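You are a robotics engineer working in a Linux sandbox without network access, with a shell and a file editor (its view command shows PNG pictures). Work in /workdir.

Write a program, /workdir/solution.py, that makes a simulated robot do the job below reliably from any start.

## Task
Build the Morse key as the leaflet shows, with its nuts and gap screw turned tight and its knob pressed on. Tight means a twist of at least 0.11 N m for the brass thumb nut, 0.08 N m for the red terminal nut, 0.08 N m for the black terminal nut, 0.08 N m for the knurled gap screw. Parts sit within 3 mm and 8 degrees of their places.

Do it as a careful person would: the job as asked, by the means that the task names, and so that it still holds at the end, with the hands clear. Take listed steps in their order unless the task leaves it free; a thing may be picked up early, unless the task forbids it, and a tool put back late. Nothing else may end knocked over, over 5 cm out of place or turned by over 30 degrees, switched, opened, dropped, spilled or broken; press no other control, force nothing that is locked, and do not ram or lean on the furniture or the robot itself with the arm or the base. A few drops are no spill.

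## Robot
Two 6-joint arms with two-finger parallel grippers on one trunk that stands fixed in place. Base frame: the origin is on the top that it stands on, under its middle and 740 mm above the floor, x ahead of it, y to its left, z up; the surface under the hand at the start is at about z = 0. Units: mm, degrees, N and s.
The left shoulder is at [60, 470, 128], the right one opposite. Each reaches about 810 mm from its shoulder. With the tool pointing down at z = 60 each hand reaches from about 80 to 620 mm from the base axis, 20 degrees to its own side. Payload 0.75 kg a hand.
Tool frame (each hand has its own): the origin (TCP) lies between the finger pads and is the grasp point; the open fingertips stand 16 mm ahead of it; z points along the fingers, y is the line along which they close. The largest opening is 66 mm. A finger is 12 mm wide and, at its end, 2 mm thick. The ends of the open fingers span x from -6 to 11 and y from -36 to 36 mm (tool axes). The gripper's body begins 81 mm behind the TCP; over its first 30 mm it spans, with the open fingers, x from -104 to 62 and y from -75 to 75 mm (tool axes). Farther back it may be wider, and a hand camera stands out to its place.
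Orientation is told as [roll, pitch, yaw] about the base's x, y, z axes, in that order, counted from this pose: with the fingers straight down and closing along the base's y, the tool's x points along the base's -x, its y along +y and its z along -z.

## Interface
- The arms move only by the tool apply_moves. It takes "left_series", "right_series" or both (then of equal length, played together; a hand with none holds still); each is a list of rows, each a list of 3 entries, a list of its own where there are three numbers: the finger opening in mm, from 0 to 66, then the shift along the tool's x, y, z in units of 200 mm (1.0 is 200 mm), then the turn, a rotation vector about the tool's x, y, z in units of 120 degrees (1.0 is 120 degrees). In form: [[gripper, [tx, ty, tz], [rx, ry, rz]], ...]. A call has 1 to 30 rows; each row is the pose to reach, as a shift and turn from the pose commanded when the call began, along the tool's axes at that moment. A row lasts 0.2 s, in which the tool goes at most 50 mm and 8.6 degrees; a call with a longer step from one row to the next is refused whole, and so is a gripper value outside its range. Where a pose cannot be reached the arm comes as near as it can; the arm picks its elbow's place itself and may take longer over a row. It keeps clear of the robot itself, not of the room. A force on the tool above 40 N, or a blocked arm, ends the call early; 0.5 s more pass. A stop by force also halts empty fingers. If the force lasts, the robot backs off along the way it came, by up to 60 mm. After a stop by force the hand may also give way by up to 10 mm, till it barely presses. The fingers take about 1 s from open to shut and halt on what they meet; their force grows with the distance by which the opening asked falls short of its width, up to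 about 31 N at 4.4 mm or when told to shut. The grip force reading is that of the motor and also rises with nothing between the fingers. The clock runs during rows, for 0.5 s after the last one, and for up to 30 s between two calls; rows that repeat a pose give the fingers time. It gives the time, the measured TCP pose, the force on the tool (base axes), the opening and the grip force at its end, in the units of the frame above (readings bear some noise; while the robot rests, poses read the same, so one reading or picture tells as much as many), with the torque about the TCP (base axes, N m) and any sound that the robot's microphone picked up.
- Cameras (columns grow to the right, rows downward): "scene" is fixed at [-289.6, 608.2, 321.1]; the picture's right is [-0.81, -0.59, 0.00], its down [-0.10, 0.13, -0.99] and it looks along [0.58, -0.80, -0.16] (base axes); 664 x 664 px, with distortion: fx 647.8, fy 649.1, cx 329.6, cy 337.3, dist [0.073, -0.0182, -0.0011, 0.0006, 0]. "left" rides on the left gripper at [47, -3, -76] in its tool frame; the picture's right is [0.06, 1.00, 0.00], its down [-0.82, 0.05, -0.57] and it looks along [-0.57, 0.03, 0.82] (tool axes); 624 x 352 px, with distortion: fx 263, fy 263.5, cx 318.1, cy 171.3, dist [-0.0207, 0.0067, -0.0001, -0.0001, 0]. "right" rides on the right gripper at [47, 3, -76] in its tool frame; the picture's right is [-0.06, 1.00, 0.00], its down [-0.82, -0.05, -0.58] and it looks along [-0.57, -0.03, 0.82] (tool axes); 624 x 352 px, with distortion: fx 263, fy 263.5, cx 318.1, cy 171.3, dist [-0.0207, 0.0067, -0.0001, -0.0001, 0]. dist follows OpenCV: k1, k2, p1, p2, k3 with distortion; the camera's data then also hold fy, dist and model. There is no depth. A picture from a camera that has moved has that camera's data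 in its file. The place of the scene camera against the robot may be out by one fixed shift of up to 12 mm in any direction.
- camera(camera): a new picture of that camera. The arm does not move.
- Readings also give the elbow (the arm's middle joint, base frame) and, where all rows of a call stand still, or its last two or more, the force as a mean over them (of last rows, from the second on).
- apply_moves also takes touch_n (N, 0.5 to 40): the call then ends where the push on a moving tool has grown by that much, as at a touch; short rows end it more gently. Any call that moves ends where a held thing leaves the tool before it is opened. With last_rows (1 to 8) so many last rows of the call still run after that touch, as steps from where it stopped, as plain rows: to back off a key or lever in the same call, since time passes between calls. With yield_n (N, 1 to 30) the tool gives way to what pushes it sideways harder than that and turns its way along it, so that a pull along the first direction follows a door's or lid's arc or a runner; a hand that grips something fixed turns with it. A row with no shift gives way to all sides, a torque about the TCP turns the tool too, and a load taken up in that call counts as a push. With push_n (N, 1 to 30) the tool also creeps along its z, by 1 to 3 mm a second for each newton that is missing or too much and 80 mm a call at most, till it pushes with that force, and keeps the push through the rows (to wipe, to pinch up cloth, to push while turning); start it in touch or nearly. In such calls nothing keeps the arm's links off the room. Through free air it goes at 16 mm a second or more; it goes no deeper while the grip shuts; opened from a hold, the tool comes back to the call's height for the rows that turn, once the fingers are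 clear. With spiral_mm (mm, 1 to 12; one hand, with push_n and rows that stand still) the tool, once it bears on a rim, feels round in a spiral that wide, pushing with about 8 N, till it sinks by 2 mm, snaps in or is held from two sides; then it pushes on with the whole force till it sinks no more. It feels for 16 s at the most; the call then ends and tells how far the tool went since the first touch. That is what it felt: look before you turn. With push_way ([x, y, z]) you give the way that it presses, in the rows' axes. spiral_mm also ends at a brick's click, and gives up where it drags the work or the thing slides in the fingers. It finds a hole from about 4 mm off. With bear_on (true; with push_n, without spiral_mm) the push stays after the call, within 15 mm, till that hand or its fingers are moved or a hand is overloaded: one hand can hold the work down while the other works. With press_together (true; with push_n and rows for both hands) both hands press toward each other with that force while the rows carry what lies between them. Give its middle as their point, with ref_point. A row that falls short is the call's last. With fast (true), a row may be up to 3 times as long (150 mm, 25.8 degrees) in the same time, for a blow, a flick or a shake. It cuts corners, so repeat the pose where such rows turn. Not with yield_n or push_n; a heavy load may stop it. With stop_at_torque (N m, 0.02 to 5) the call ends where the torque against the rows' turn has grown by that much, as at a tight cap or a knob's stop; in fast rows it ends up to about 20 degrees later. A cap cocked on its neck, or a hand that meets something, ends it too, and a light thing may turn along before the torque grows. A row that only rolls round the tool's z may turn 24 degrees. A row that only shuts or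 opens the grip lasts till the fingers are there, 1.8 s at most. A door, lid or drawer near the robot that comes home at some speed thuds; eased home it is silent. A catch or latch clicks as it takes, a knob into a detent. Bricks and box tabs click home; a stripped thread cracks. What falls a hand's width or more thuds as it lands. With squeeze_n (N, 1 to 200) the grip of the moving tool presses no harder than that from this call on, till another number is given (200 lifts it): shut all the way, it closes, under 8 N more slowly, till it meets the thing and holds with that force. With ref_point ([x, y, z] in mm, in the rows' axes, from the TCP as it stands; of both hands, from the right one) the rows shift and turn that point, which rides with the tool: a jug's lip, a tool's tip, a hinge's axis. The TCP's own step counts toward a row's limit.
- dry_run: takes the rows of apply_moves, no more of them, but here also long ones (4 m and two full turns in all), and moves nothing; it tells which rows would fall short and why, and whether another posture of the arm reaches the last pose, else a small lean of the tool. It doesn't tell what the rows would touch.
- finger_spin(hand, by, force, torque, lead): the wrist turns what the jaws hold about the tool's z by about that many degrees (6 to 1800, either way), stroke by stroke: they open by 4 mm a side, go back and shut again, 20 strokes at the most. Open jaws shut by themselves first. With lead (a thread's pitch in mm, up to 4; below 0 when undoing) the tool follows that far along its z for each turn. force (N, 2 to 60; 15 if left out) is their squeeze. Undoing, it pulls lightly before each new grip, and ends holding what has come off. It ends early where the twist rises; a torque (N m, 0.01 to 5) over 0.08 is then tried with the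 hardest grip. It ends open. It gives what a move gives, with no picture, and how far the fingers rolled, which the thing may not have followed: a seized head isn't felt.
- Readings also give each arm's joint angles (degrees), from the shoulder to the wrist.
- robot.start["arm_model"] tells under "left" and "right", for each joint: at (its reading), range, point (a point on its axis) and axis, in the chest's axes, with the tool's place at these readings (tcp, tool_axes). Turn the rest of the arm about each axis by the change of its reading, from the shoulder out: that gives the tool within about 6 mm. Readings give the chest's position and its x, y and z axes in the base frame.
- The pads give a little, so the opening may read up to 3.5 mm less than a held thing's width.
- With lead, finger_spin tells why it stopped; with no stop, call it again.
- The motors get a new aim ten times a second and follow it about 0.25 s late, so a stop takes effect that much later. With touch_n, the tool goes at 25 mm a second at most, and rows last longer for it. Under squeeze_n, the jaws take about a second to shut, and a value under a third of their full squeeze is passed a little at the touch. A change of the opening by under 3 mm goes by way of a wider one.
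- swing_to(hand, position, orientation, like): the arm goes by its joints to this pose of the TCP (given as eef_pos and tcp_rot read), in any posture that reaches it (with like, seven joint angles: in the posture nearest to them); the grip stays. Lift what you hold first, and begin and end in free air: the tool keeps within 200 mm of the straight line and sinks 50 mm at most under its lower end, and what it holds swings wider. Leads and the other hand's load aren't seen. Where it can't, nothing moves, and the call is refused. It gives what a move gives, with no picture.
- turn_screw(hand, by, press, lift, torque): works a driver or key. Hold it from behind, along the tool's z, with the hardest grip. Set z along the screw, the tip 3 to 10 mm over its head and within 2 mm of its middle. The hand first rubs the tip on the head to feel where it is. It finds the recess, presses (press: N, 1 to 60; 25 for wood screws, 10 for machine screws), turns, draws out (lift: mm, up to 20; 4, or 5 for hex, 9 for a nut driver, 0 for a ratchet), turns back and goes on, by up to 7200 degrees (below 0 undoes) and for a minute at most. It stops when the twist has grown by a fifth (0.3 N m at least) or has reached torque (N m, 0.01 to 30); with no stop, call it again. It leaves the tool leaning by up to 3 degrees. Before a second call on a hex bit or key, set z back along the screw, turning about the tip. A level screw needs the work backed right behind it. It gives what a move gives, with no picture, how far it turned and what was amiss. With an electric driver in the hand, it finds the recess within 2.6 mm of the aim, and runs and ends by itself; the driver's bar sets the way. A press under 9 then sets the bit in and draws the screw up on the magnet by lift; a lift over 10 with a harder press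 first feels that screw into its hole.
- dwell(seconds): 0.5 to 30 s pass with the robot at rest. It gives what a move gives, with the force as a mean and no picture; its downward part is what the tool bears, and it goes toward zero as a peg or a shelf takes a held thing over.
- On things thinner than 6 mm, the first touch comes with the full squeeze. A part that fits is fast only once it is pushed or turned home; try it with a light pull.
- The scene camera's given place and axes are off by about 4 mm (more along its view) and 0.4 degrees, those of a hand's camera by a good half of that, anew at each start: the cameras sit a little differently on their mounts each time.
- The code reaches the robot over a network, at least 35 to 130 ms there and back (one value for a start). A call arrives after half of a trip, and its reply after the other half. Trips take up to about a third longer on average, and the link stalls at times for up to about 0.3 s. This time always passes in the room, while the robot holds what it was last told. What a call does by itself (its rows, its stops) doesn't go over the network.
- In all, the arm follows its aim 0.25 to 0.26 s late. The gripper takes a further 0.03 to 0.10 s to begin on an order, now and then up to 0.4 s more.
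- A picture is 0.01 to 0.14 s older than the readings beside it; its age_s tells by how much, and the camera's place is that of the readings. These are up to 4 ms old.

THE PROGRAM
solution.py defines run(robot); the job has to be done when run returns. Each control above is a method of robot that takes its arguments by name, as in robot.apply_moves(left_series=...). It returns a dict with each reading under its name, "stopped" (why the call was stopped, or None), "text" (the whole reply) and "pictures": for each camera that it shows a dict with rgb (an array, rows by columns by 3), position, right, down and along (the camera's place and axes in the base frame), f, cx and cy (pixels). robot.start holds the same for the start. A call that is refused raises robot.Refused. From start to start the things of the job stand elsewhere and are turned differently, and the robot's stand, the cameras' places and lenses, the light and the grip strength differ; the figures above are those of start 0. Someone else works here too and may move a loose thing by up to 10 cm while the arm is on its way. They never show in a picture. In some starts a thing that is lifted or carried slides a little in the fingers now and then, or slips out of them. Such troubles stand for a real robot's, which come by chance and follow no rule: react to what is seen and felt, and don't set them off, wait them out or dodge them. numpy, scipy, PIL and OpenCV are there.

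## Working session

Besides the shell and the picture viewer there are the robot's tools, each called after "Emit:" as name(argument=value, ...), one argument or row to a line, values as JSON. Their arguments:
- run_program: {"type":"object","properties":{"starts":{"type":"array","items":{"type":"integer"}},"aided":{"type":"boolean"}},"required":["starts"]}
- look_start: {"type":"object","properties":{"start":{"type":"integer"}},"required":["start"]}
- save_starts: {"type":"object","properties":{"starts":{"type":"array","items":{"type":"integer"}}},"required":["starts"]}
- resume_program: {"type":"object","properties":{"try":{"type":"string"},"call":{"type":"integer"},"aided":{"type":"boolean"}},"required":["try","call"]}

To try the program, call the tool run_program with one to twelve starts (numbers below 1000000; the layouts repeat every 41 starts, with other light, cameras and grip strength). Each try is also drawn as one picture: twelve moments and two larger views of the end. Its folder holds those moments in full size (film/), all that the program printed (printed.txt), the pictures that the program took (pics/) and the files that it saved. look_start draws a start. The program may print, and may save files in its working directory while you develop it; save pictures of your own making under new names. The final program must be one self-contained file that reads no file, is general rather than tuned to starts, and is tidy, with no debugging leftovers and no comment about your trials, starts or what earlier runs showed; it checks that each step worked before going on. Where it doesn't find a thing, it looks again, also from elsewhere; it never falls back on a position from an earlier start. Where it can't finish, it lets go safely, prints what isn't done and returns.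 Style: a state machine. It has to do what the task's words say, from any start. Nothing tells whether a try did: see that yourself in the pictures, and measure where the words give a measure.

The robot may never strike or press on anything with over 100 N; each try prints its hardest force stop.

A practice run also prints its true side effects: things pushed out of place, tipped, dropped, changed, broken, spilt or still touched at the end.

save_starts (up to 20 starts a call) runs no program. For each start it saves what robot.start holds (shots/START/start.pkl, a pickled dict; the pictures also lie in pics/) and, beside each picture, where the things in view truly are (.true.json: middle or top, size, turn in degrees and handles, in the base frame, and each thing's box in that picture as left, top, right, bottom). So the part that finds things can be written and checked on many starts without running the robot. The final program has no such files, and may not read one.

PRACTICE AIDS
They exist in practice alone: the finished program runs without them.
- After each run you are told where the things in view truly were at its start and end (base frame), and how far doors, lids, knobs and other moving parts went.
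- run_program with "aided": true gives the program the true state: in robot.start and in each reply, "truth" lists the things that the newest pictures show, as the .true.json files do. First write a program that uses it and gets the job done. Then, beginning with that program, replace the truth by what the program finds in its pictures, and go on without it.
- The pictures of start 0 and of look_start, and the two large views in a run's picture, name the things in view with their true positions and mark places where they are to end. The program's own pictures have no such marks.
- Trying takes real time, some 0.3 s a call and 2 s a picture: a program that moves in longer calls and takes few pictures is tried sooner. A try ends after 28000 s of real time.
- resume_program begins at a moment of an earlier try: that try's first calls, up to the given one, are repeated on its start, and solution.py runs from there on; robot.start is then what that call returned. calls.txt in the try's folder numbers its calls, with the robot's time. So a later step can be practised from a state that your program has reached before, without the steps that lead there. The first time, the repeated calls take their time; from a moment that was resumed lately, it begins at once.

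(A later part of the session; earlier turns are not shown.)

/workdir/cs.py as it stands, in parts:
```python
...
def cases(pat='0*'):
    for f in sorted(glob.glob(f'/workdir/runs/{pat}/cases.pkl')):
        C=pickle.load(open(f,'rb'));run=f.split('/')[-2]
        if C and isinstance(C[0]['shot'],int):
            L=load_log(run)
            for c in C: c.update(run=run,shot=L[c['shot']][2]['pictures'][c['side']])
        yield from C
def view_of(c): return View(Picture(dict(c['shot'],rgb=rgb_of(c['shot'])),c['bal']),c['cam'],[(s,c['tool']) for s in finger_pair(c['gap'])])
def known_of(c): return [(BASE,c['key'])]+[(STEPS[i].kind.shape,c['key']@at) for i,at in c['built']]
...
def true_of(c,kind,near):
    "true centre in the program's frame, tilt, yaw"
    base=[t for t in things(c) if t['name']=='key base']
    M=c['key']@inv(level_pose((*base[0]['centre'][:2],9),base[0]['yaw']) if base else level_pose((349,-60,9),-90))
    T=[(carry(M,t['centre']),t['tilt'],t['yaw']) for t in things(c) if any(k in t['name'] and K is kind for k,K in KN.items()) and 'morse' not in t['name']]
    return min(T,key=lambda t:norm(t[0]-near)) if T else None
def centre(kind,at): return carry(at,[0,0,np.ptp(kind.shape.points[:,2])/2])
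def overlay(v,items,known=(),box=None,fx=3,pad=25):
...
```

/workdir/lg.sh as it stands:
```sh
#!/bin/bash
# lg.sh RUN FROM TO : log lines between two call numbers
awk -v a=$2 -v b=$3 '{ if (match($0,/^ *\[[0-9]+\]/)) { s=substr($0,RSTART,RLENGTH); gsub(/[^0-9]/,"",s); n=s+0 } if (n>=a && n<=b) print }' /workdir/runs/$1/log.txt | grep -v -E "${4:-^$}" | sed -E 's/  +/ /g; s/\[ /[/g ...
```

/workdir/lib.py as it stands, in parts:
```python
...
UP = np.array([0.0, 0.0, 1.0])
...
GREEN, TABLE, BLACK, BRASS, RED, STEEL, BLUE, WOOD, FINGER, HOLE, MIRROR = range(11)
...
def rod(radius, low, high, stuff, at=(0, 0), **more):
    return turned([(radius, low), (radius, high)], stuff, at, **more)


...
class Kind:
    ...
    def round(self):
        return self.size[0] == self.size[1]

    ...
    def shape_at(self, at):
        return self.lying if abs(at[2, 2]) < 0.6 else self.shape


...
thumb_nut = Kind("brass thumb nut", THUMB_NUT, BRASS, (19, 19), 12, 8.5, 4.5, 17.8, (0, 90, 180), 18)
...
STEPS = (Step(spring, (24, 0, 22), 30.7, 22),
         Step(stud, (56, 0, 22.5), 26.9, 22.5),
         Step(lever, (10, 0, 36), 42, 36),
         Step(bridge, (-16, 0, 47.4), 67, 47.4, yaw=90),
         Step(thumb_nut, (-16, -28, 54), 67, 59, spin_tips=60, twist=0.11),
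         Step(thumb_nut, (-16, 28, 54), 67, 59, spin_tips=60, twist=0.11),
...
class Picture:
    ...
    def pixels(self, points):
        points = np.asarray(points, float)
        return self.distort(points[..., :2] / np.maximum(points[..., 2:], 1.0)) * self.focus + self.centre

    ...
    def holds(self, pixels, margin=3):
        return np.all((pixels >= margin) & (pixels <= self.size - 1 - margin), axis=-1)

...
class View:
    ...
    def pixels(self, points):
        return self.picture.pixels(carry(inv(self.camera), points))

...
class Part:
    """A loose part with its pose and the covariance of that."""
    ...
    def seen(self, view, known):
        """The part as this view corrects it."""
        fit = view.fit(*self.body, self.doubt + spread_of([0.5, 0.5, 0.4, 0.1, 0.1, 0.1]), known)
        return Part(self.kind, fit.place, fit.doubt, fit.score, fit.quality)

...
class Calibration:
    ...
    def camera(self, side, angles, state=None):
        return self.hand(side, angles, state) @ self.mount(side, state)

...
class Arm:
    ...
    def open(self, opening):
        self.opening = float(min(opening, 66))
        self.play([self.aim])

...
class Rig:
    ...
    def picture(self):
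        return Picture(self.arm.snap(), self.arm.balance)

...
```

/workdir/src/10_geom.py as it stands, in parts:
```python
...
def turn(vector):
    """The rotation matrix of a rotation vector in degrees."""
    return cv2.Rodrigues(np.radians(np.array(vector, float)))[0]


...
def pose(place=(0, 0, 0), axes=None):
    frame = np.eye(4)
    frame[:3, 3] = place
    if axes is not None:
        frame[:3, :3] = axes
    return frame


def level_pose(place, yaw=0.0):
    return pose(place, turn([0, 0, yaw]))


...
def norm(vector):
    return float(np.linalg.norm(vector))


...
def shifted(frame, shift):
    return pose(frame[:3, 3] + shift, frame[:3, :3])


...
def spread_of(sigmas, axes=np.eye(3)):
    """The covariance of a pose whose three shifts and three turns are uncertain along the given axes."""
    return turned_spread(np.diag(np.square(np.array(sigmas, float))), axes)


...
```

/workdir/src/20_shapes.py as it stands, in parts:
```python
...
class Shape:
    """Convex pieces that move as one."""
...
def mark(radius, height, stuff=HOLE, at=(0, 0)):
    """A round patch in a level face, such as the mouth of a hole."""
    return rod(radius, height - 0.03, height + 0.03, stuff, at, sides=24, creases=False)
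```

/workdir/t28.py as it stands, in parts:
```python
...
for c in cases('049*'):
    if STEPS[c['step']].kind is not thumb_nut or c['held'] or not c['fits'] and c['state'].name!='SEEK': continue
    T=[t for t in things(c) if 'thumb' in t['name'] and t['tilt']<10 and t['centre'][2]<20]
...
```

```bash
cd /workdir; sed -i "s/c\['state'\].name/c['state']/g" t28.py; export OMP_NUM_THREADS=1 OPENBLAS_NUM_THREADS=1; python3 t28.py 2>&1 | tail -40; python3 - <<'E'
import cv2,numpy as np
ims=[cv2.imread(f'runs/031_start125/v{n:04d}.jpg') for n in (447,449,451)]
out=[]
for im in ims:
    m=(im[...,0]>200)&(im[...,2]>200)&(im[...,1]<130);y,x=np.nonzero(m);cx,cy=(int(np.median(x)),int(np.median(y))) if len(x) else (624,280)
    out.append(cv2.resize(im[max(cy-80,0):cy+80,cx-80:cx+80],(400,400),interpolation=cv2.INTER_CUBIC))
cv2.imwrite('pics/b.png',np.hstack(out))
E
```

```text
049_start342 219 SEEK d206 obl 21 s15.4 q0.42 dz0.1 s13.1 q0.34 dz0.5
049_start342 221 GRASP d148 obl 23 s23.3 q0.42 dz0.4 s7.3 q0.24 dz1.5
049_start342 223 GRASP d125 obl 26 s23.1 q0.39 dz0.7 s7.8 q0.22 dz2.3
049_start342 534 SEEK d205 obl 20 s10.0 q0.35 dz-0.6 s14.5 q0.38 dz-0.2
049_start342 536 GRASP d146 obl 6 s9.8 q0.42 dz-1.5 s22.0 q0.63 dz-0.8
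049_start342 538 GRASP d122 obl 2 s14.6 q0.46 dz-2.2 s24.5 q0.60 dz-0.7
049_start342 586 SEEK d204 obl 20 s11.1 q0.37 dz-0.6 s13.7 q0.36 dz-0.2
049_start342 588 GRASP d146 obl 5 s9.0 q0.41 dz-1.5 s22.0 q0.63 dz-0.8
049_start342 590 GRASP d122 obl 2 s11.0 q0.41 dz-2.1 s21.9 q0.57 dz-0.8
049_start342 637 SEEK d206 obl 20 s10.8 q0.36 dz-0.6 s13.5 q0.36 dz-0.2
049_start342 639 GRASP d147 obl 6 s10.1 q0.38 dz-0.9 s15.2 q0.48 dz-0.5
049_start342 641 GRASP d122 obl 2 s0.6 q0.25 dz-0.9 s9.1 q0.37 dz-0.5
049_start342 690 SEEK d204 obl 20 s9.0 q0.34 dz-0.6 s13.9 q0.37 dz-0.3
049_start342 692 GRASP d146 obl 6 s9.4 q0.41 dz-1.5 s21.4 q0.62 dz-0.8
049_start342 694 GRASP d122 obl 2 s15.7 q0.46 dz-2.3 s25.0 q0.59 dz-0.7
049_start383 221 SEEK d208 obl 19 s15.4 q0.44 dz-0.3 s14.3 q0.37 dz0.1
049_start383 223 GRASP d149 obl 22 s11.4 q0.32 dz-0.7 s14.3 q0.31 dz0.1
049_start383 225 GRASP d125 obl 25 s16.1 q0.34 dz-0.9 s12.4 q0.28 dz0.7
049_start383 414 SEEK d207 obl 18 s15.4 q0.44 dz-0.5 s15.9 q0.39 dz-0.1
049_start383 418 GRASP d141 obl 15 s17.9 q0.39 dz-0.5 s15.2 q0.33 dz0.7
049_start383 420 GRASP d118 obl 18 s20.9 q0.38 dz0.3 s10.3 q0.25 dz2.0
049_start424 249 SEEK d206 obl 20 s16.9 q0.45 dz-0.0 s12.3 q0.33 dz0.4
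049_start424 251 GRASP d147 obl 22 s17.6 q0.37 dz0.6 s2.5 q0.21 dz1.5
049_start424 254 GRASP d143 obl 45 s13.3 q0.29 dz1.0 s-1.4 q0.15 dz1.2
049_start424 256 GRASP d114 obl 50 s15.4 q0.29 dz1.3 s0.4 q0.15 dz1.0
049_start424 259 GRASP d148 obl 22 s19.5 q0.39 dz0.6 s3.9 q0.23 dz1.5
049_start424 261 GRASP d124 obl 25 s20.7 q0.36 dz1.3 s-0.6 q0.19 dz1.8
049_start424 505 SEEK d204 obl 19 s14.9 q0.43 dz-0.5 s16.1 q0.38 dz-0.0
049_start424 509 GRASP d140 obl 14 s19.3 q0.41 dz-0.5 s16.8 q0.36 dz0.6
049_start424 511 GRASP d117 obl 18 s22.7 q0.38 dz0.1 s11.0 q0.25 dz2.0
```

View /workdir/pics/a.png

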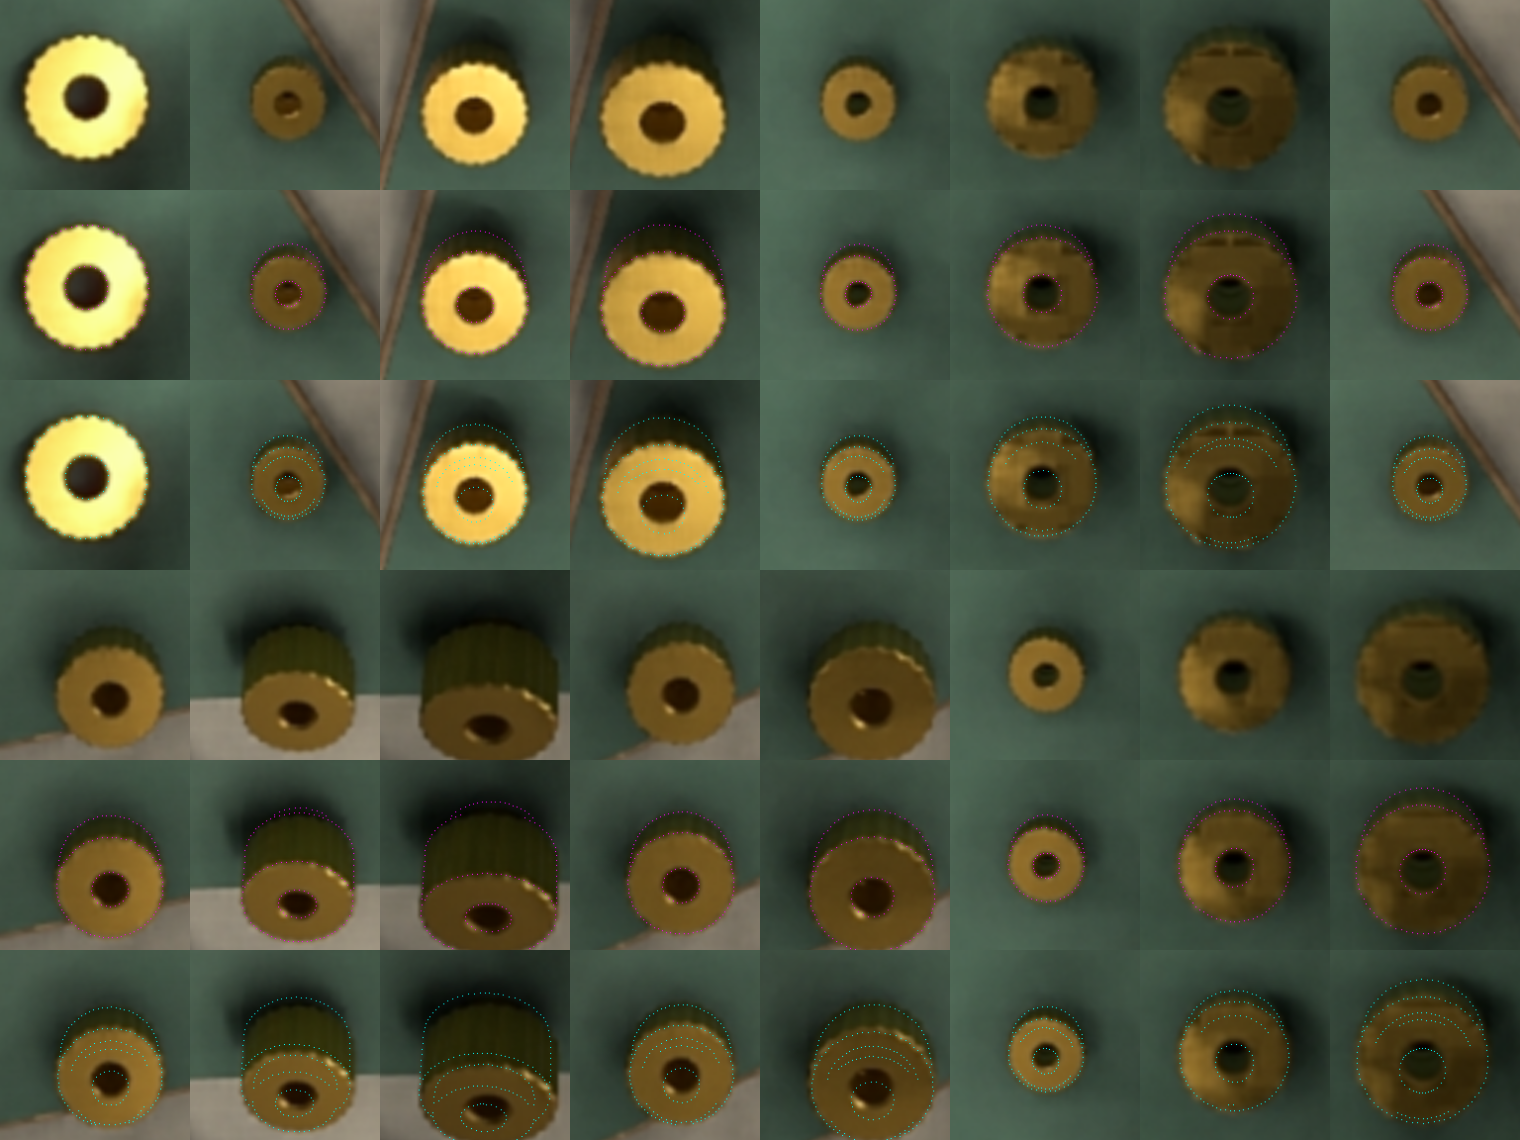

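View /workdir/pics/b.png

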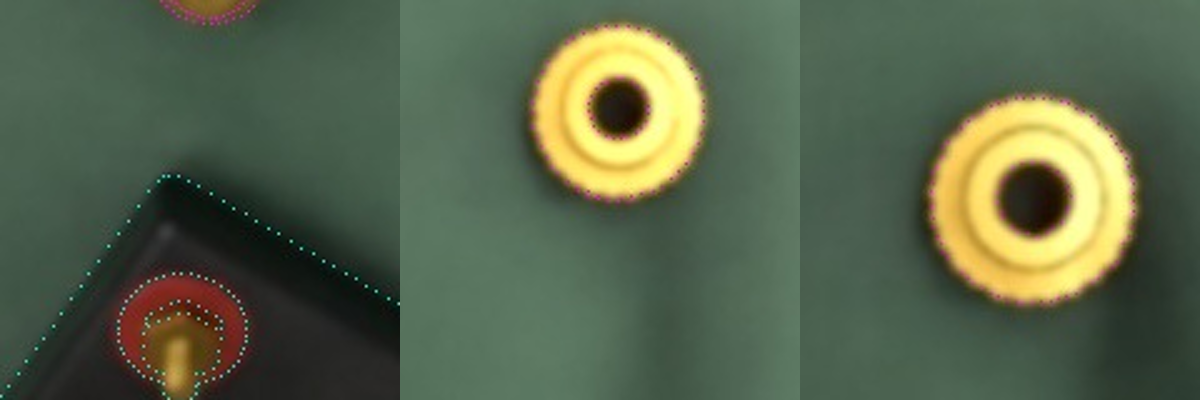

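```bash
cd /workdir; cat > t29.py <<'E'
"lying thumb nuts"
from cs import *
tiles=[]
for c in cases('049*'):
    if STEPS[c['step']].kind is not thumb_nut or c['held'] or not c['fits']: continue
    at=c['fits'][0][2]
    if abs(at[2,2])>.5: continue
    v=view_of(c);known=known_of(c);p=centre(thumb_nut,at)
    box=[*(v.pixels(p)-34).clip(0),*(v.pixels(p)+34)]
    tiles.append(np.vstack([cv2.resize(overlay(v,it,known,box,4),(260,260)) for it in([],[(thumb_nut.shape_at(at),at,(255,0,255))])]))
tiles=tiles[1::2][:12];tiles+=[0*tiles[0]]*(-len(tiles)%6)
cv2.imwrite('pics/a.png',np.vstack([np.hstack(tiles[i:i+6]) for i in range(0,len(tiles),6)])[...,::-1])
E
export OMP_NUM_THREADS=1 OPENBLAS_NUM_THREADS=1; python3 t29.py 2>&1 | tail; W=170 ./lg.sh 049_start424 235 290 "base|settle"; W=170 ./lg.sh 049_start424 445 490 "base|settle"
```

```text
 [237] bear_down x0 miss [0.8 -1. 7.5] P-3 lead -9 tilt 1.7 l25
 [243] bear_down x6 miss [-0.1 -0.7 -1.5] P4 lead -2 tilt 1.3 l31
 push -2 z 76.8 P-9 lead -7 tilt 1.1
[246] t=372 bridge: CHECK
 lever q0.35 n783 [9.4 0.1 35.7] [-0. 0.4 -0.2]
 [247] seen s74 q0.67 c [353.8 -41.2 60. ] tilt 2 key [-16.2 0.6 47.8] true [350, -44, 60] z0 57.0 tilt 0 yaw 0.0
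 [247] seen s74 q0.66 c [353.8 -41.1 60.5] tilt 3 key [-16.2 0.7 48.2] true [350, -44, 60] z0 57.0 tilt 0 yaw 0.0
[247] t=372 bridge: NEXT
bridge: done
[247] t=372 brass thumb nut: SEEK
 [249] identify brass thumb nut s17 c [390.8 216.9 16. ] tilt 0 head -0 true [390, 213, 16] z0 9.0 tilt 0 yaw 144.0
[249] t=379 brass thumb nut: GRASP
 plan left yaw 75 lean 6 grip 6 open 35 cost 0.0 joints [-41. 22. 100. 7. 58. -117.] 1.2s
 [251] seen s-7 q0.11 c [390. 216.8 16.2] tilt 0 true [390, 213, 16] z0 9.0 tilt 0 yaw 144.0
 RECONSIDERED tilt 0 -> 90 head -97 s10
[252] t=390 brass thumb nut: GRASP
 plan left yaw 83 lean 36 grip 54 open 35 cost 1.4 joints [-51. 36. 84. 26. 85. -140.] 0.6s
 [254] seen s9 q0.38 c [389.2 220.8 18.3] tilt 90 true [390, 213, 16] z0 9.0 tilt 0 yaw 144.0
 [256] seen s7 q0.33 c [389.4 221. 18.1] tilt 90 true [390, 213, 16] z0 9.0 tilt 0 yaw 144.0
 RECONSIDERED tilt 90 -> 0 head 64 s16
[257] t=399 brass thumb nut: GRASP
 plan left yaw 60 lean 6 grip 6 open 35 cost 0.0 joints [-41. 21. 102. 7. 57. -103.] 1.2s
 [259] seen s21 q0.39 c [389.2 218.8 17.5] tilt 0 true [390, 213, 16] z0 9.0 tilt 0 yaw 144.0
 [261] seen s21 q0.37 c [389.5 219.3 17.8] tilt 0 true [390, 213, 16] z0 9.0 tilt 0 yaw 144.0
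 [268] shut gap 18.2
 [269] seen s12 q0.26 c [390.1 219.6 17.8] tilt 1 true [390, 213, 16] z0 9.0 tilt 0 yaw 143.0
 [269] seen s12 q0.26 c [390.2 219.7 17.6] tilt 1 true [390, 213, 16] z0 9.0 tilt 0 yaw 143.0
[270] t=418 brass thumb nut: INSERT
 [272] seen s18 q0.23 c [325.1 -42.5 108.6] tilt 0 key [-14.9 -28.7 92.7] true [321, -44, 109] z0 102.0 tilt 1 yaw 24.0
 [272] seen s18 q0.23 c [325.2 -42.6 108.3] tilt 1 key [-14.9 -28.7 92.5] true [321, -44, 109] z0 102.0 tilt 1 yaw 24.0
 [275] seen s18 q0.22 c [325.4 -41.4 90.7] tilt 1 key [-16.1 -28.4 74.8] true [320, -43, 91] z0 84.0 tilt 1 yaw 24.0
 [275] seen s19 q0.22 c [325.4 -41.5 90.6] tilt 1 key [-16.1 -28.4 74.8] true [320, -43, 91] z0 84.0 tilt 1 yaw 24.0
 [283] bear_down x1 miss [0.6 -0. 4.6] P0 lead -4 tilt 1.1 l46
 [286] bear_down x3 miss [0.6 -0.3 1.4] P4 lead 0 tilt 1.1 l47
 push -2 z 85.4 P-9 lead -5 tilt 1.2
[289] t=440 brass thumb nut: CHECK
 lever q0.50 n555 [9.5 -0.4 35.9] [0.3 -0.2 -0.2]
 [290] seen s7 q0.22 c [325.3 -41.7 75.2] tilt 0 key [-15.8 -28.6 59.4] true [321, -44, 75] z0 68.0 tilt 0 yaw 8.0
 [290] seen s8 q0.23 c [324.9 -41.1 76.7] tilt 0 key [-16.4 -29. 60.8] true [321, -44, 75] z0 68.0 tilt 0 yaw 8.0
[290] t=440 brass thumb nut: TIGHTEN
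[449] t=645 brass thumb nut: CHECK
 lever q0.53 n548 [9.7 -0.3 36.3] [0.8 0.4 0.1]
 [450] seen s7 q0.20 c [326.9 -40.7 70.4] tilt 0 key [-16.3 -28.4 54.6] true [321, -44, 70] z0 63.0 tilt 0 yaw -7.0
 [450] seen s8 q0.20 c [325.7 -41.6 72.7] tilt 5 key [-15.4 -30.2 56.9] true [321, -44, 70] z0 63.0 tilt 0 yaw -7.0
[450] t=645 brass thumb nut: NEXT
brass thumb nut: done
[450] t=645 brass thumb nut: SEEK
 [453] identify brass thumb nut s9 c [268.8 242.6 6.8] tilt 0 head 0 true [270, 238, 9] z0 -4.0 tilt 90 yaw 6.0
[453] t=652 brass thumb nut: GRASP
 plan left yaw -90 lean 12 grip 12 open 35 cost 0.2 joints [-54. 12. 120. 9. 56. 33.] 1.3s
 [455] seen s-1 q0.21 c [268.6 242.6 6.7] tilt 0 true [270, 238, 9] z0 -4.0 tilt 90 yaw 6.0
 RECONSIDERED tilt 0 -> 90 head 97 s8
[456] t=661 brass thumb nut: GRASP
 plan left yaw -83 lean 0 grip 90 open 35 cost 0.1 joints [-49. 6. 127. 1. 45. 36.] 0.7s
 [458] seen s19 q0.54 c [268.7 241.7 8.5] tilt 90 true [270, 238, 9] z0 -4.0 tilt 90 yaw 6.0
 [460] seen s18 q0.50 c [268.5 241.6 8.6] tilt 90 true [270, 238, 9] z0 -4.0 tilt 90 yaw 6.0
 [466] shut gap 17.0
 [467] seen s10 q0.42 c [268.3 241.9 8.4] tilt 90 true [270, 239, 9] z0 -4.0 tilt 90 yaw 6.0
 [467] seen s8 q0.35 c [268.2 242.3 10.7] tilt 85 true [270, 239, 9] z0 -4.0 tilt 90 yaw 6.0
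[468] t=678 brass thumb nut: SET_DOWN
 set down at [266. 16. 18.3] tilt 90 lean 0 cost 0.0 [-67. 33. 80. 1. 65. -4.]
 [474] bear_down x3 miss [-0.8 -0. 2.1] P2 lead 4 tilt 0.5 l80
 push -2 z 28.7 P3 lead 0 tilt 0.5
[477] t=690 brass thumb nut: SEEK
 [479] identify brass thumb nut s14 c [263.4 21.6 18. ] tilt 90 head 120 true [260, 19, 18] z0 5.0 tilt 90 yaw 29.0
[479] t=692 brass thumb nut: GRASP
 plan left yaw -60 lean 30 grip 60 open 28 cost 1.8 joints [-69. 19. 111. 12. 18. -16.] 0.6s
 [481] seen s25 q0.53 c [263.8 21.5 17.4] tilt 90 true [260, 19, 18] z0 5.0 tilt 90 yaw 29.0
 [483] seen s25 q0.51 c [263.8 21.1 17. ] tilt 91 true [260, 19, 18] z0 5.0 tilt 90 yaw 29.0
 [490] shut gap 17.1
```

View /workdir/pics/a.png

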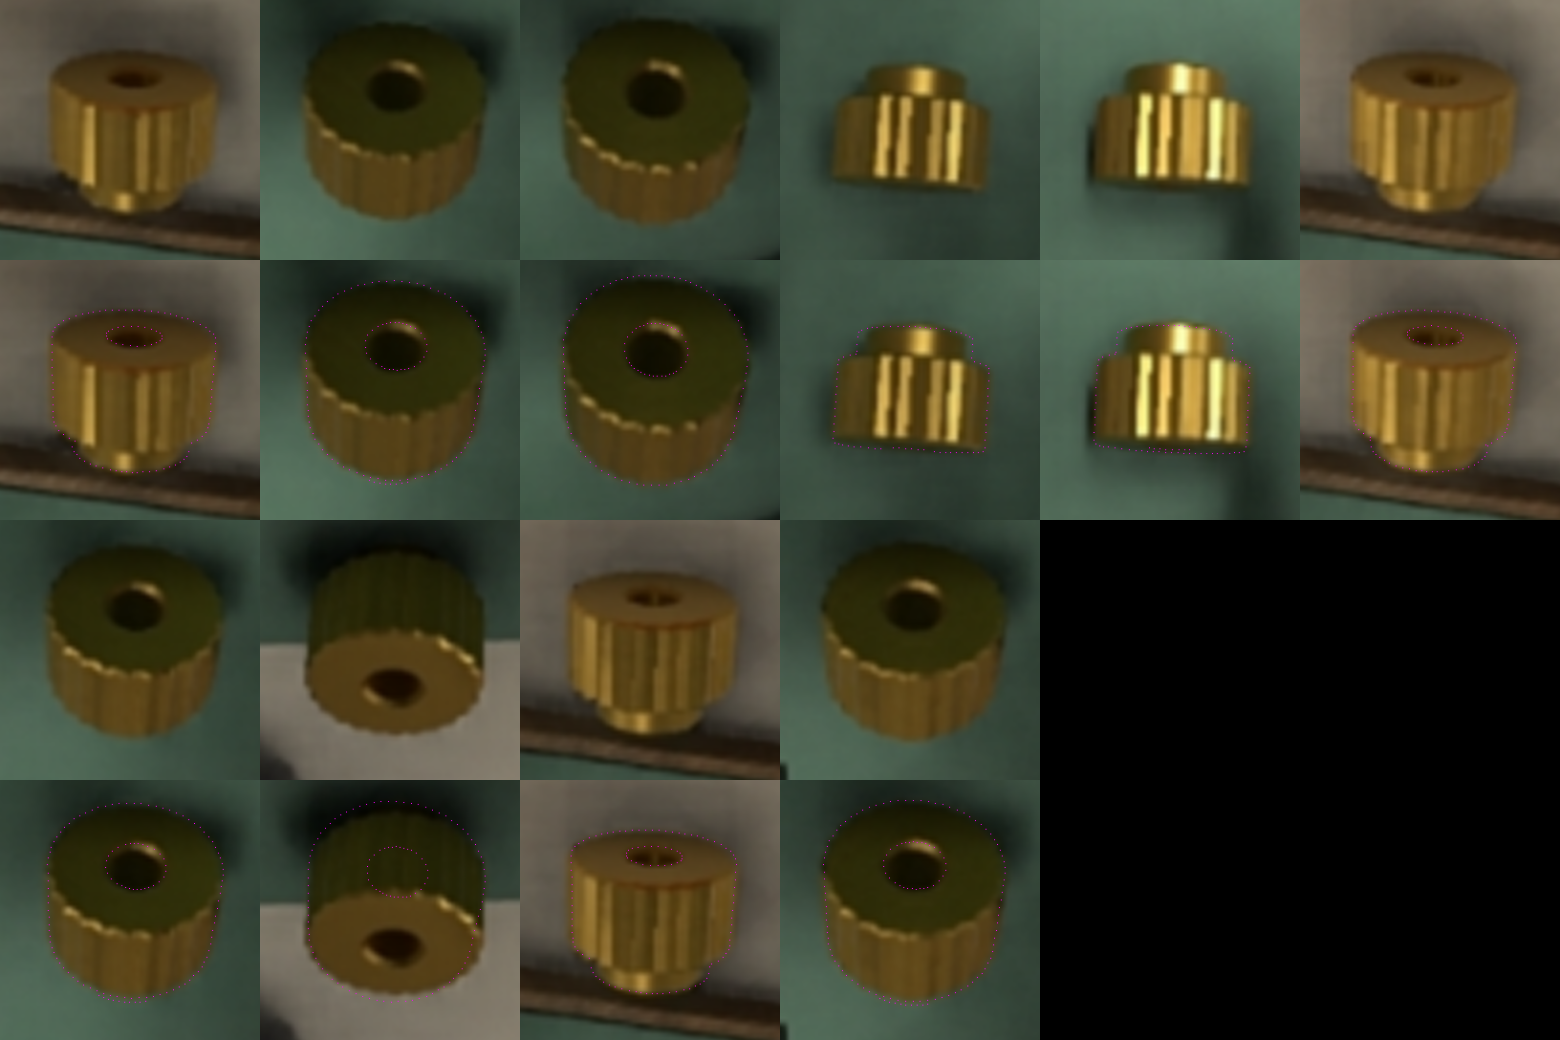

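```bash
cd /workdir; cat > t30.py <<'E'
"thumb nut dimensions"
from cs import *
def shape(R,r,h,H,hole):
    return Shape(rod(r,0,h,MIRROR,creases=False),rod(R,h,H,MIRROR,creases=False),mark(R,H,BRASS),mark(hole,H+.05),mark(R,h,BRASS),mark(r,0,BRASS),mark(hole,-.05))
D=[]
for c in cases('049*'):
    if STEPS[c['step']].kind is not thumb_nut or c['held'] or not c['fits'] or c['state']!='GRASP': continue
    at=c['fits'][0][2];t=true_of(c,thumb_nut,centre(thumb_nut,at))
    if not t or norm(t[0]-centre(thumb_nut,at))>5: continue
    lying=abs(at[2,2])<.5
    if lying!=(t[1]>45): continue
    v=view_of(c);fl=9 if t[0][2]>13 else 0
    if at[2,2]<-.5: at=level_pose([*at[:2,3],fl])
    D.append((v,known_of(c),at,fl,lying))
print(len(D),sum(d[4] for d in D))
def total(*a):
    k=replace(thumb_nut,shape=shape(*a));S=np.zeros(2);dz=[]
    for v,known,at,fl,lying in D:
        p=Part(k,at,spread_of([1,1,1,1,1,3 if lying else .1]));p=Part(k,shifted(at,UP*(fl-p.bottom)),p.doubt).seen(v,known);S[int(lying)]+=p.score;dz.append((lying,p.bottom-fl))
    dz=np.array(dz);return S.round(),dz[dz[:,0]==0,1].mean().round(2),dz[dz[:,0]==1,1].mean().round(2)
b=[9.3,7.1,3.5,13.5,3.2];print(b,total(*b))
b=[9.1,6.0,3.5,13.5,3.2]
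for i,vals in enumerate([(8.9,9.0,9.1,9.2,9.3),(5.7,6,6.3),(3,3.5,4),(13,13.5,14),(2.8,3,3.2)]):
    for x in vals: a=list(b);a[i]=x;print(a,total(*a),flush=True)
E
export OMP_NUM_THREADS=1 OPENBLAS_NUM_THREADS=1; python3 t30.py 2>&1 | tail -30
```

```text
37 18
[9.3, 7.1, 3.5, 13.5, 3.2] (array([281., 379.]), np.float64(-0.66), np.float64(-0.76))
[8.9, 6.0, 3.5, 13.5, 3.2] (array([260., 346.]), np.float64(0.72), np.float64(0.65))
[9.0, 6.0, 3.5, 13.5, 3.2] (array([311., 372.]), np.float64(0.41), np.float64(0.46))
[9.1, 6.0, 3.5, 13.5, 3.2] (array([334., 393.]), np.float64(0.06), np.float64(0.2))
[9.2, 6.0, 3.5, 13.5, 3.2] (array([317., 409.]), np.float64(-0.32), np.float64(-0.07))
[9.3, 6.0, 3.5, 13.5, 3.2] (array([281., 412.]), np.float64(-0.66), np.float64(-0.39))
[9.1, 5.7, 3.5, 13.5, 3.2] (array([334., 371.]), np.float64(0.06), np.float64(0.25))
[9.1, 6, 3.5, 13.5, 3.2] (array([334., 393.]), np.float64(0.06), np.float64(0.2))
[9.1, 6.3, 3.5, 13.5, 3.2] (array([334., 402.]), np.float64(0.06), np.float64(0.06))
[9.1, 6.0, 3, 13.5, 3.2] (array([341., 336.]), np.float64(0.0), np.float64(-0.03))
[9.1, 6.0, 3.5, 13.5, 3.2] (array([334., 393.]), np.float64(0.06), np.float64(0.2))
[9.1, 6.0, 4, 13.5, 3.2] (array([321., 437.]), np.float64(0.09), np.float64(0.59))
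[9.1, 6.0, 3.5, 13, 3.2] (array([316., 380.]), np.float64(0.26), np.float64(0.63))
[9.1, 6.0, 3.5, 13.5, 3.2] (array([334., 393.]), np.float64(0.06), np.float64(0.2))
[9.1, 6.0, 3.5, 14, 3.2] (array([337., 334.]), np.float64(-0.18), np.float64(-0.32))
[9.1, 6.0, 3.5, 13.5, 2.8] (array([337., 361.]), np.float64(0.06), np.float64(0.21))
[9.1, 6.0, 3.5, 13.5, 3] (array([335., 374.]), np.float64(0.06), np.float64(0.21))
[9.1, 6.0, 3.5, 13.5, 3.2] (array([334., 393.]), np.float64(0.06), np.float64(0.2))
```

```bash
cd /workdir; for s in 346 387 428; do echo == $s; grep -E "sightings|identify|RECONS|plan |gone|seen|shut" runs/049_start$s/log.txt | sed -E "s/.*('knob': \[[^]]*\]).*/\1/" | cut -c1-150 | head -42; done
```

```text
== 346
'knob': [(0.36, 406, -416), (0.14, 236, -454)]
  [47] identify knob s-1 c [ 409.2 -432.5   12.3] tilt 74 head 97 true [407.0, -433.0, 12.0] z0 -10.0 tilt 73 yaw 0.0
  [47] identify knob s-9 c [ 411.2 -426.    12.3] tilt 74 head -161 true [407.0, -433.0, 12.0] z0 -10.0 tilt 73 yaw 0.0
knob: not at the place where it was seen
  [49] identify knob s-2 c [ 409.1 -433.    12.6] tilt 74 head 98 true [407.0, -433.0, 12.0] z0 -10.0 tilt 73 yaw 0.0
knob: not at the place where it was seen
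'knob': [(0.63, 348, -320), (0.41, 34, 358)]
  [81] identify knob s-8 c [ 352.4 -330.    21.7] tilt 74 head 112 true [407.0, -433.0, 12.0] z0 -10.0 tilt 73 yaw 0.0
  [81] identify knob s-9 c [ 340.6 -321.5   21.3] tilt 74 head -82 true [407.0, -433.0, 12.0] z0 -10.0 tilt 73 yaw 0.0
knob: not at the place where it was seen
  [84] identify knob s-15 c [ 29.3 357.3  14. ] tilt 0 head -0 true [407.0, -433.0, 12.0] z0 -10.0 tilt 73 yaw 0.0
knob: not at the place where it was seen
  [87] identify knob s-14 c [137.6 390.3  14. ] tilt 0 head -0 true [407.0, -433.0, 12.0] z0 -10.0 tilt 73 yaw 0.0
knob: not at the place where it was seen
  [89] identify knob s-14 c [429.8 243.1  14. ] tilt 0 head -0 true [407.0, -433.0, 12.0] z0 -10.0 tilt 73 yaw 0.0
knob: not at the place where it was seen
  [92] identify knob s-3 c [ 409.4 -432.4   12.5] tilt 74 head 95 true [407.0, -433.0, 12.0] z0 -10.0 tilt 73 yaw 0.0
  [92] identify knob s-14 c [ 370.7 -413.1   14.1] tilt 0 head 0 true [407.0, -433.0, 12.0] z0 -10.0 tilt 73 yaw 0.0
knob: not at the place where it was seen
  [94] identify knob s-4 c [ 408.9 -432.8   12.7] tilt 74 head 98 true [407.0, -433.0, 12.0] z0 -10.0 tilt 73 yaw 0.0
  [94] identify knob s-5 c [ 408.7 -432.9   12.9] tilt 74 head 97 true [407.0, -433.0, 12.0] z0 -10.0 tilt 73 yaw 0.0
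knob: not at the place where it was seen
  [96] identify knob s-15 c [  25.3 -357.5   14. ] tilt 0 head -0 true [407.0, -433.0, 12.0] z0 -10.0 tilt 73 yaw 0.0
knob: not at the place where it was seen
'knob': [(0.48, 406, -422), (0.13, 472, -30)]
  [128] identify knob s-3 c [ 409.9 -427.1   14.3] tilt 175 head 4 true [407.0, -433.0, 12.0] z0 -10.0 tilt 73 yaw 0.0
  [128] identify knob s-3 c [ 409.8 -426.6   14.4] tilt 175 head -1 true [407.0, -433.0, 12.0] z0 -10.0 tilt 73 yaw 0.0
knob: not at the place where it was seen
  [130] identify knob s-16 c [469.8 -31.9  23. ] tilt 0 head -0 true [407.0, -433.0, 12.0] z0 -10.0 tilt 73 yaw 0.0
knob: not at the place where it was seen
'knob': [(0.25, 166, -484), (0.22, 410, -412)]
  [162] identify knob s-11 c [ 202.4 -502.1   13.6] tilt 74 head -118 true [407.0, -433.0, 12.0] z0 -10.0 tilt 73 yaw 0.0
  [162] identify knob s-12 c [ 155.1 -485.3   11.9] tilt 74 head -133 true [407.0, -433.0, 12.0] z0 -10.0 tilt 73 yaw 0.0
knob: not at the place where it was seen
  [164] identify knob s3 c [ 409.9 -432.9   12.5] tilt 74 head 97 true [407.0, -433.0, 12.0] z0 -10.0 tilt 73 yaw 0.0
  [164] identify black terminal nut s-4 c [ 408.3 -434.7    8.4] tilt 0 head 0 true [345.0, -326.0, 18.0] z0 9.0 tilt 0 yaw 35.0
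  [164] identify finger disc s-16 c [ 406.4 -432.2    3.5] tilt 0 head 0 true [444.0, -239.0, 21.0] z0 19.0 tilt 0 yaw -90.0
  [164] identify knob s-12 c [ 409.4 -421.9   12.8] tilt 74 head 9 true [407.0, -433.0, 12.0] z0 -10.0 tilt 73 yaw 0.0
  plan right yaw 97 lean 26 grip 48 open 38 cost 3.1 joints [ 22.  16. 116. -30.  60. -57.] 1.1s
  [166] seen s-6 q0.22 d [-0.   0.7 -0.4 -0.1 -0. ] c [ 409.7 -432.2   12.1] tilt 74  true [407.0, -433.0, 12.0] z0 -10.0 tilt 73 yaw 0.0
  [168] seen s-10 q0.18 d [-0.2  0.3 -0.7 -0.1  0. ] c [ 409.4 -431.9   11.4] tilt 74  true [407.0, -433.0, 12.0] z0 -10.0 tilt 73 yaw 0.0
knob: it is gone
== 387
'knob': [(0.39, 404, -418), (0.14, 234, -454)]
  [46] identify knob s1 c [ 407.7 -433.3   12.5] tilt 74 head 96 true [407.0, -433.0, 12.0] z0 -10.0 tilt 73 yaw 0.0
  [46] identify knob s-1 c [ 408.4 -427.1   14.6] tilt 175 head -5 true [407.0, -433.0, 12.0] z0 -10.0 tilt 73 yaw 0.0
knob: not at the place where it was seen
'knob': [(0.66, 346, -320), (0.36, 34, 358)]
  [78] identify knob s-4 c [ 345.2 -334.2   21.5] tilt 74 head 133 true [407.0, -433.0, 12.0] z0 -10.0 tilt 73 yaw 0.0
  [78] identify knob s-7 c [ 339.6 -322.5   21.5] tilt 74 head -82 true [407.0, -433.0, 12.0] z0 -10.0 tilt 73 yaw 0.0
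knob: not at the place where it was seen
  [81] identify knob s-15 c [ 29.2 357.3  14. ] tilt 0 head 0 true [407.0, -433.0, 12.0] z0 -10.0 tilt 73 yaw 0.0
knob: not at the place where it was seen
  [84] identify knob s1 c [ 407.5 -433.2   12.8] tilt 74 head 96 true [407.0, -433.0, 12.0] z0 -10.0 tilt 73 yaw 0.0
  [84] identify finger disc s-15 c [ 406.4 -429.9    4. ] tilt 0 head 0 true [444.0, -239.0, 21.0] z0 19.0 tilt 0 yaw -90.0
  [84] identify black terminal nut s-1 c [ 414.1 -429.4    9.5] tilt 90 head 53 true [345.0, -326.0, 18.0] z0 9.0 tilt 0 yaw 35.0
  [84] identify knob s-14 c [ 373.3 -415.9   14. ] tilt 0 head 0 true [407.0, -433.0, 12.0] z0 -10.0 tilt 73 yaw 0.0
  plan right yaw 107 lean 29 grip 48 open 44 cost 5.0 joints [ 21.  22. 107. -24.  72. -71.] 1.2s
  [86] seen s-8 q0.19 d [ 0.8  0.3 -0.5  0.  -0. ] c [ 407.9 -432.9   12.3] tilt 74  true [407.0, -433.0, 12.0] z0 -10.0 tilt 73 yaw 0.0
knob: it is gone
  [89] identify knob s-2 c [ 407.7 -433.1   12.6] tilt 74 head 96 true [407.0, -433.0, 12.0] z0 -10.0 tilt 73 yaw 0.0
  [89] identify knob s-1 c [ 407.8 -432.8   12.5] tilt 74 head 96 true [407.0, -433.0, 12.0] z0 -10.0 tilt 73 yaw 0.0
knob: not at the place where it was seen
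'knob': [(0.46, 404, -422), (0.14, 472, -32)]
  [121] identify knob s-0 c [ 407.5 -433.2   12.5] tilt 74 head 96 true [407.0, -433.0, 12.0] z0 -10.0 tilt 73 yaw 0.0
  [121] identify finger disc s-19 c [ 413.3 -433.2   14.4] tilt 0 head 0 true [444.0, -239.0, 21.0] z0 19.0 tilt 0 yaw -90.0
  [121] identify black terminal nut s-4 c [ 412.6 -434.1    9. ] tilt 90 head 65 true [345.0, -326.0, 18.0] z0 9.0 tilt 0 yaw 35.0
  [121] identify knob s-1 c [ 407.5 -432.7   12.6] tilt 74 head 96 true [407.0, -433.0, 12.0] z0 -10.0 tilt 73 yaw 0.0
  [121] identify finger disc s-13 c [ 407.2 -417.8    6.4] tilt 0 head -0 true [444.0, -239.0, 21.0] z0 19.0 tilt 0 yaw -90.0
  [121] identify black terminal nut s-5 c [ 412.6 -427.2    9.1] tilt 90 head 9 true [345.0, -326.0, 18.0] z0 9.0 tilt 0 yaw 35.0
  plan right yaw 96 lean 26 grip 48 open 44 cost 4.1 joints [ 22.  16. 116. -29.  60. -57.] 1.2s
  [123] seen s-3 q0.26 d [ 1.1  0.4 -0.9 -0.2 -0.1] c [ 408.2 -432.8   11.6] tilt 74  true [407.0, -433.0, 12.0] z0 -10.0 tilt 73 yaw 0.0
  [125] seen s-12 q0.16 d [ 0.   0.2 -0.6 -0.1 -0. ] c [ 408.1 -432.6   11. ] tilt 75  true [407.0, -433.0, 12.0] z0 -10.0 tilt 73 yaw 0.0
knob: it is gone
  [128] identify knob s-4 c [ 407.6 -433.2   12.7] tilt 74 head 96 true [407.0, -433.0, 12.0] z0 -10.0 tilt 73 yaw 0.0
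  [128] identify knob s-3 c [ 407.6 -433.    12.6] tilt 74 head 96 true [407.0, -433.0, 12.0] z0 -10.0 tilt 73 yaw 0.0
knob: not at the place where it was seen
'knob': [(0.25, 406, -412), (0.16, 166, -482)]
  [160] identify knob s1 c [ 407.7 -433.    12.5] tilt 74 head 96 true [407.0, -433.0, 12.0] z0 -10.0 tilt 73 yaw 0.0
  [160] identify finger disc s-17 c [ 404.8 -432.     3.4] tilt 0 head 0 true [444.0, -239.0, 21.0] z0 19.0 tilt 0 yaw -90.0
  [160] identify black terminal nut s-4 c [ 407.2 -434.4    8.5] tilt 0 head 0 true [345.0, -326.0, 18.0] z0 9.0 tilt 0 yaw 35.0
  [160] identify knob s-12 c [ 407.2 -422.2   13. ] tilt 74 head 9 true [407.0, -433.0, 12.0] z0 -10.0 tilt 73 yaw 0.0
  plan right yaw -74 lean 24 grip 54 open 38 cost 2.3 joints [ 17.  21. 106. -19.  71. 103.] 1.2s
  [162] seen s4 q0.31 d [ 0.6  0.2 -0.2 -0.  -0.1] c [ 407.9 -432.9   12.2] tilt 74  true [407.0, -433.0, 12.0] z0 -10.0 tilt 73 yaw 0.0
  [164] seen s3 q0.29 d [ 0.  -0.4  0.2 -0.3 -0. ] c [ 407.8 -433.2   12.4] tilt 75  true [407.0, -433.0, 12.0] z0 -10.0 tilt 73 yaw 0.0
== 428
'knob': [(0.37, 402, -416), (0.04, 342, -322)]
  [47] identify knob s2 c [ 408.  -432.8   12.4] tilt 74 head 96 true [407.0, -433.0, 12.0] z0 -10.0 tilt 73 yaw 0.0
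  [47] identify black terminal nut s-4 c [ 409.1 -432.9    8.5] tilt 0 head 0 true [345.0, -326.0, 18.0] z0 9.0 tilt 0 yaw 35.0
  [47] identify finger disc s-16 c [ 405.1 -431.8    3.3] tilt 0 head 0 true [444.0, -239.0, 21.0] z0 19.0 tilt 0 yaw -90.0
  [47] identify knob s-8 c [ 410.  -425.5   12.6] tilt 74 head -158 true [407.0, -433.0, 12.0] z0 -10.0 tilt 73 yaw 0.0
  plan right yaw -73 lean 29 grip 48 open 38 cost 3.5 joints [ 20.  22. 106. -24.  72. 108.] 0.8s
  [49] seen s3 q0.31 d [ 0.3 -0.1  0.3  0.1 -0. ] c [ 407.8 -433.    12.7] tilt 74  true [407.0, -433.0, 12.0] z0 -10.0 tilt 73 yaw 0.0
  [51] seen s-3 q0.26 d [ 0.1 -0.3 -0.2 -0.2  0. ] c [ 407.8 -433.3   12.5] tilt 74  true [407.0, -433.0, 12.0] z0 -10.0 tilt 73 yaw 0.0
  [57] shut gap 27.3
  [58] seen s-11 q0.11 d [-0.1 -0.5  0.1  0.  -0. ] c [ 407.5 -433.8   12.6] tilt 74  true [407.0, -434.0, 12.0] z0 -10.0 tilt 73 yaw 1.0
  [58] seen s-6 q0.19 d [ 0.8 -2.3 -1.2 -2.5 -0.5] c [ 408.3 -435.5   10.8] tilt 77  true [407.0, -434.0, 12.0] z0 -10.0 tilt 73 yaw 1.0
  [73] identify knob s22 c [266.7   7.2  23. ] tilt 0 head 0 true [264.0, 7.0, 23.0] z0 9.0 tilt 0 yaw -88.0
  [73] identify black terminal nut s-1 c [275.2   3.5  17.9] tilt 0 head 0 true [345.0, -326.0, 18.0] z0 9.0 tilt 0 yaw 35.0
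  [73] identify finger disc s4 c [273.4   8.6  19.7] tilt 27 head 2 true [444.0, -239.0, 21.0] z0 19.0 tilt 0 yaw -90.0
  plan right yaw -135 lean 0 grip 0 open 44 cost 0.1 joints [  67.   37.   70.    0.   72. -158.] 0.9s
  [77] seen s22 q0.62 d [-0.3 -0.2 -0.3  0.2 -0.1] c [266.4   6.9  22.6] tilt 0  true [264.0, 7.0, 23.0] z0 9.0 tilt 0 yaw -88.0
  [79] seen s15 q0.48 d [-0.2 -0.1 -0.1  0.1 -0.1] c [266.1   6.8  22.5] tilt 0  true [264.0, 7.0, 23.0] z0 9.0 tilt 0 yaw -88.0
  [87] shut gap 27.2
  [88] seen s14 q0.31 d [ 0.3  0.2 -0.4  0.4 -0.4] c [266.    7.3  22.2] tilt 1  true [263.0, 8.0, 23.0] z0 9.0 tilt 1 yaw -87.0
  [88] seen s17 q0.33 d [ 1.   0.9  0.1  2.  -2. ] c [266.2   7.6  22.6] tilt 3  true [263.0, 8.0, 23.0] z0 9.0 tilt 1 yaw -87.0
```

```bash
cd /workdir; cat > t31.py <<'E'
"lying knob"
from cs import *
tiles=[];D=[]
for c in cases('049*'):
    if STEPS[c['step']].kind is not knob or c['held']: continue
    t=true_of(c,knob,np.array([407,-433,12]))
    if not t or t[1]<45 or norm(t[0][:2]-[407,-433])>12: continue
    v=view_of(c);known=known_of(c);p=t[0]
    if norm(p-v.camera[:3,3])>260 or not v.picture.holds(v.pixels(p),20): continue
    at=pose(axes=turn([0,0,96])@turn([0,74,0]));at=shifted(at,p*[1,1,0]+[0,0,12.4]-centre(knob,at))
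    q=Part(knob,at,spread_of([2,2,1,1,1,4])).seen(v,known).seen(v,known);print(c['run'],c['n'],c['state'],round(q.score),round(q.quality,2))
    D.append((c,q.at))
    box=[*(v.pixels(p)-55).clip(0),*(v.pixels(p)+55)]
    tiles.append(np.vstack([cv2.resize(overlay(v,it,known,box,3),(260,260)) for it in([],[(*q.body,(255,0,255))])]))
pickle.dump(D,open('knobs.pkl','wb'))
tiles=tiles[::2][:12];tiles+=[0*tiles[0]]*(-len(tiles)%6)
im=np.vstack([np.hstack(tiles[i:i+6]) for i in range(0,len(tiles),6)])[...,::-1]
cv2.imwrite('pics/a.png',np.uint8(255*(im/255.)**.7))
E
export OMP_NUM_THREADS=1 OPENBLAS_NUM_THREADS=1; python3 t31.py 2>&1 | tail -40 | tr '\n' ';'
```

```text
049_start346 47 SEEK 2 0.34;049_start346 49 SEEK 1 0.31;049_start346 81 SEEK 12 0.51;049_start346 92 SEEK 0 0.29;049_start346 94 SEEK -1 0.28;049_start346 128 SEEK 0 0.3;049_start346 164 SEEK 6 0.4;049_start346 166 GRASP -4 0.25;049_start346 168 GRASP -9 0.2;049_start346 171 SEEK 0 0.3;049_start346 173 GRASP 3 0.31;049_start346 175 GRASP -4 0.24;049_start387 46 SEEK 4 0.38;049_start387 78 SEEK 13 0.53;049_start387 84 SEEK 4 0.38;049_start387 86 GRASP -7 0.21;049_start387 89 SEEK 2 0.34;049_start387 121 SEEK 2 0.35;049_start387 123 GRASP -2 0.27;049_start387 125 GRASP -12 0.17;049_start387 128 SEEK 0 0.3;049_start387 160 SEEK 4 0.37;049_start387 162 GRASP 8 0.35;049_start387 164 GRASP 7 0.34;049_start428 47 SEEK 5 0.39;049_start428 49 GRASP 6 0.34;049_start428 51 GRASP -2 0.27;
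```

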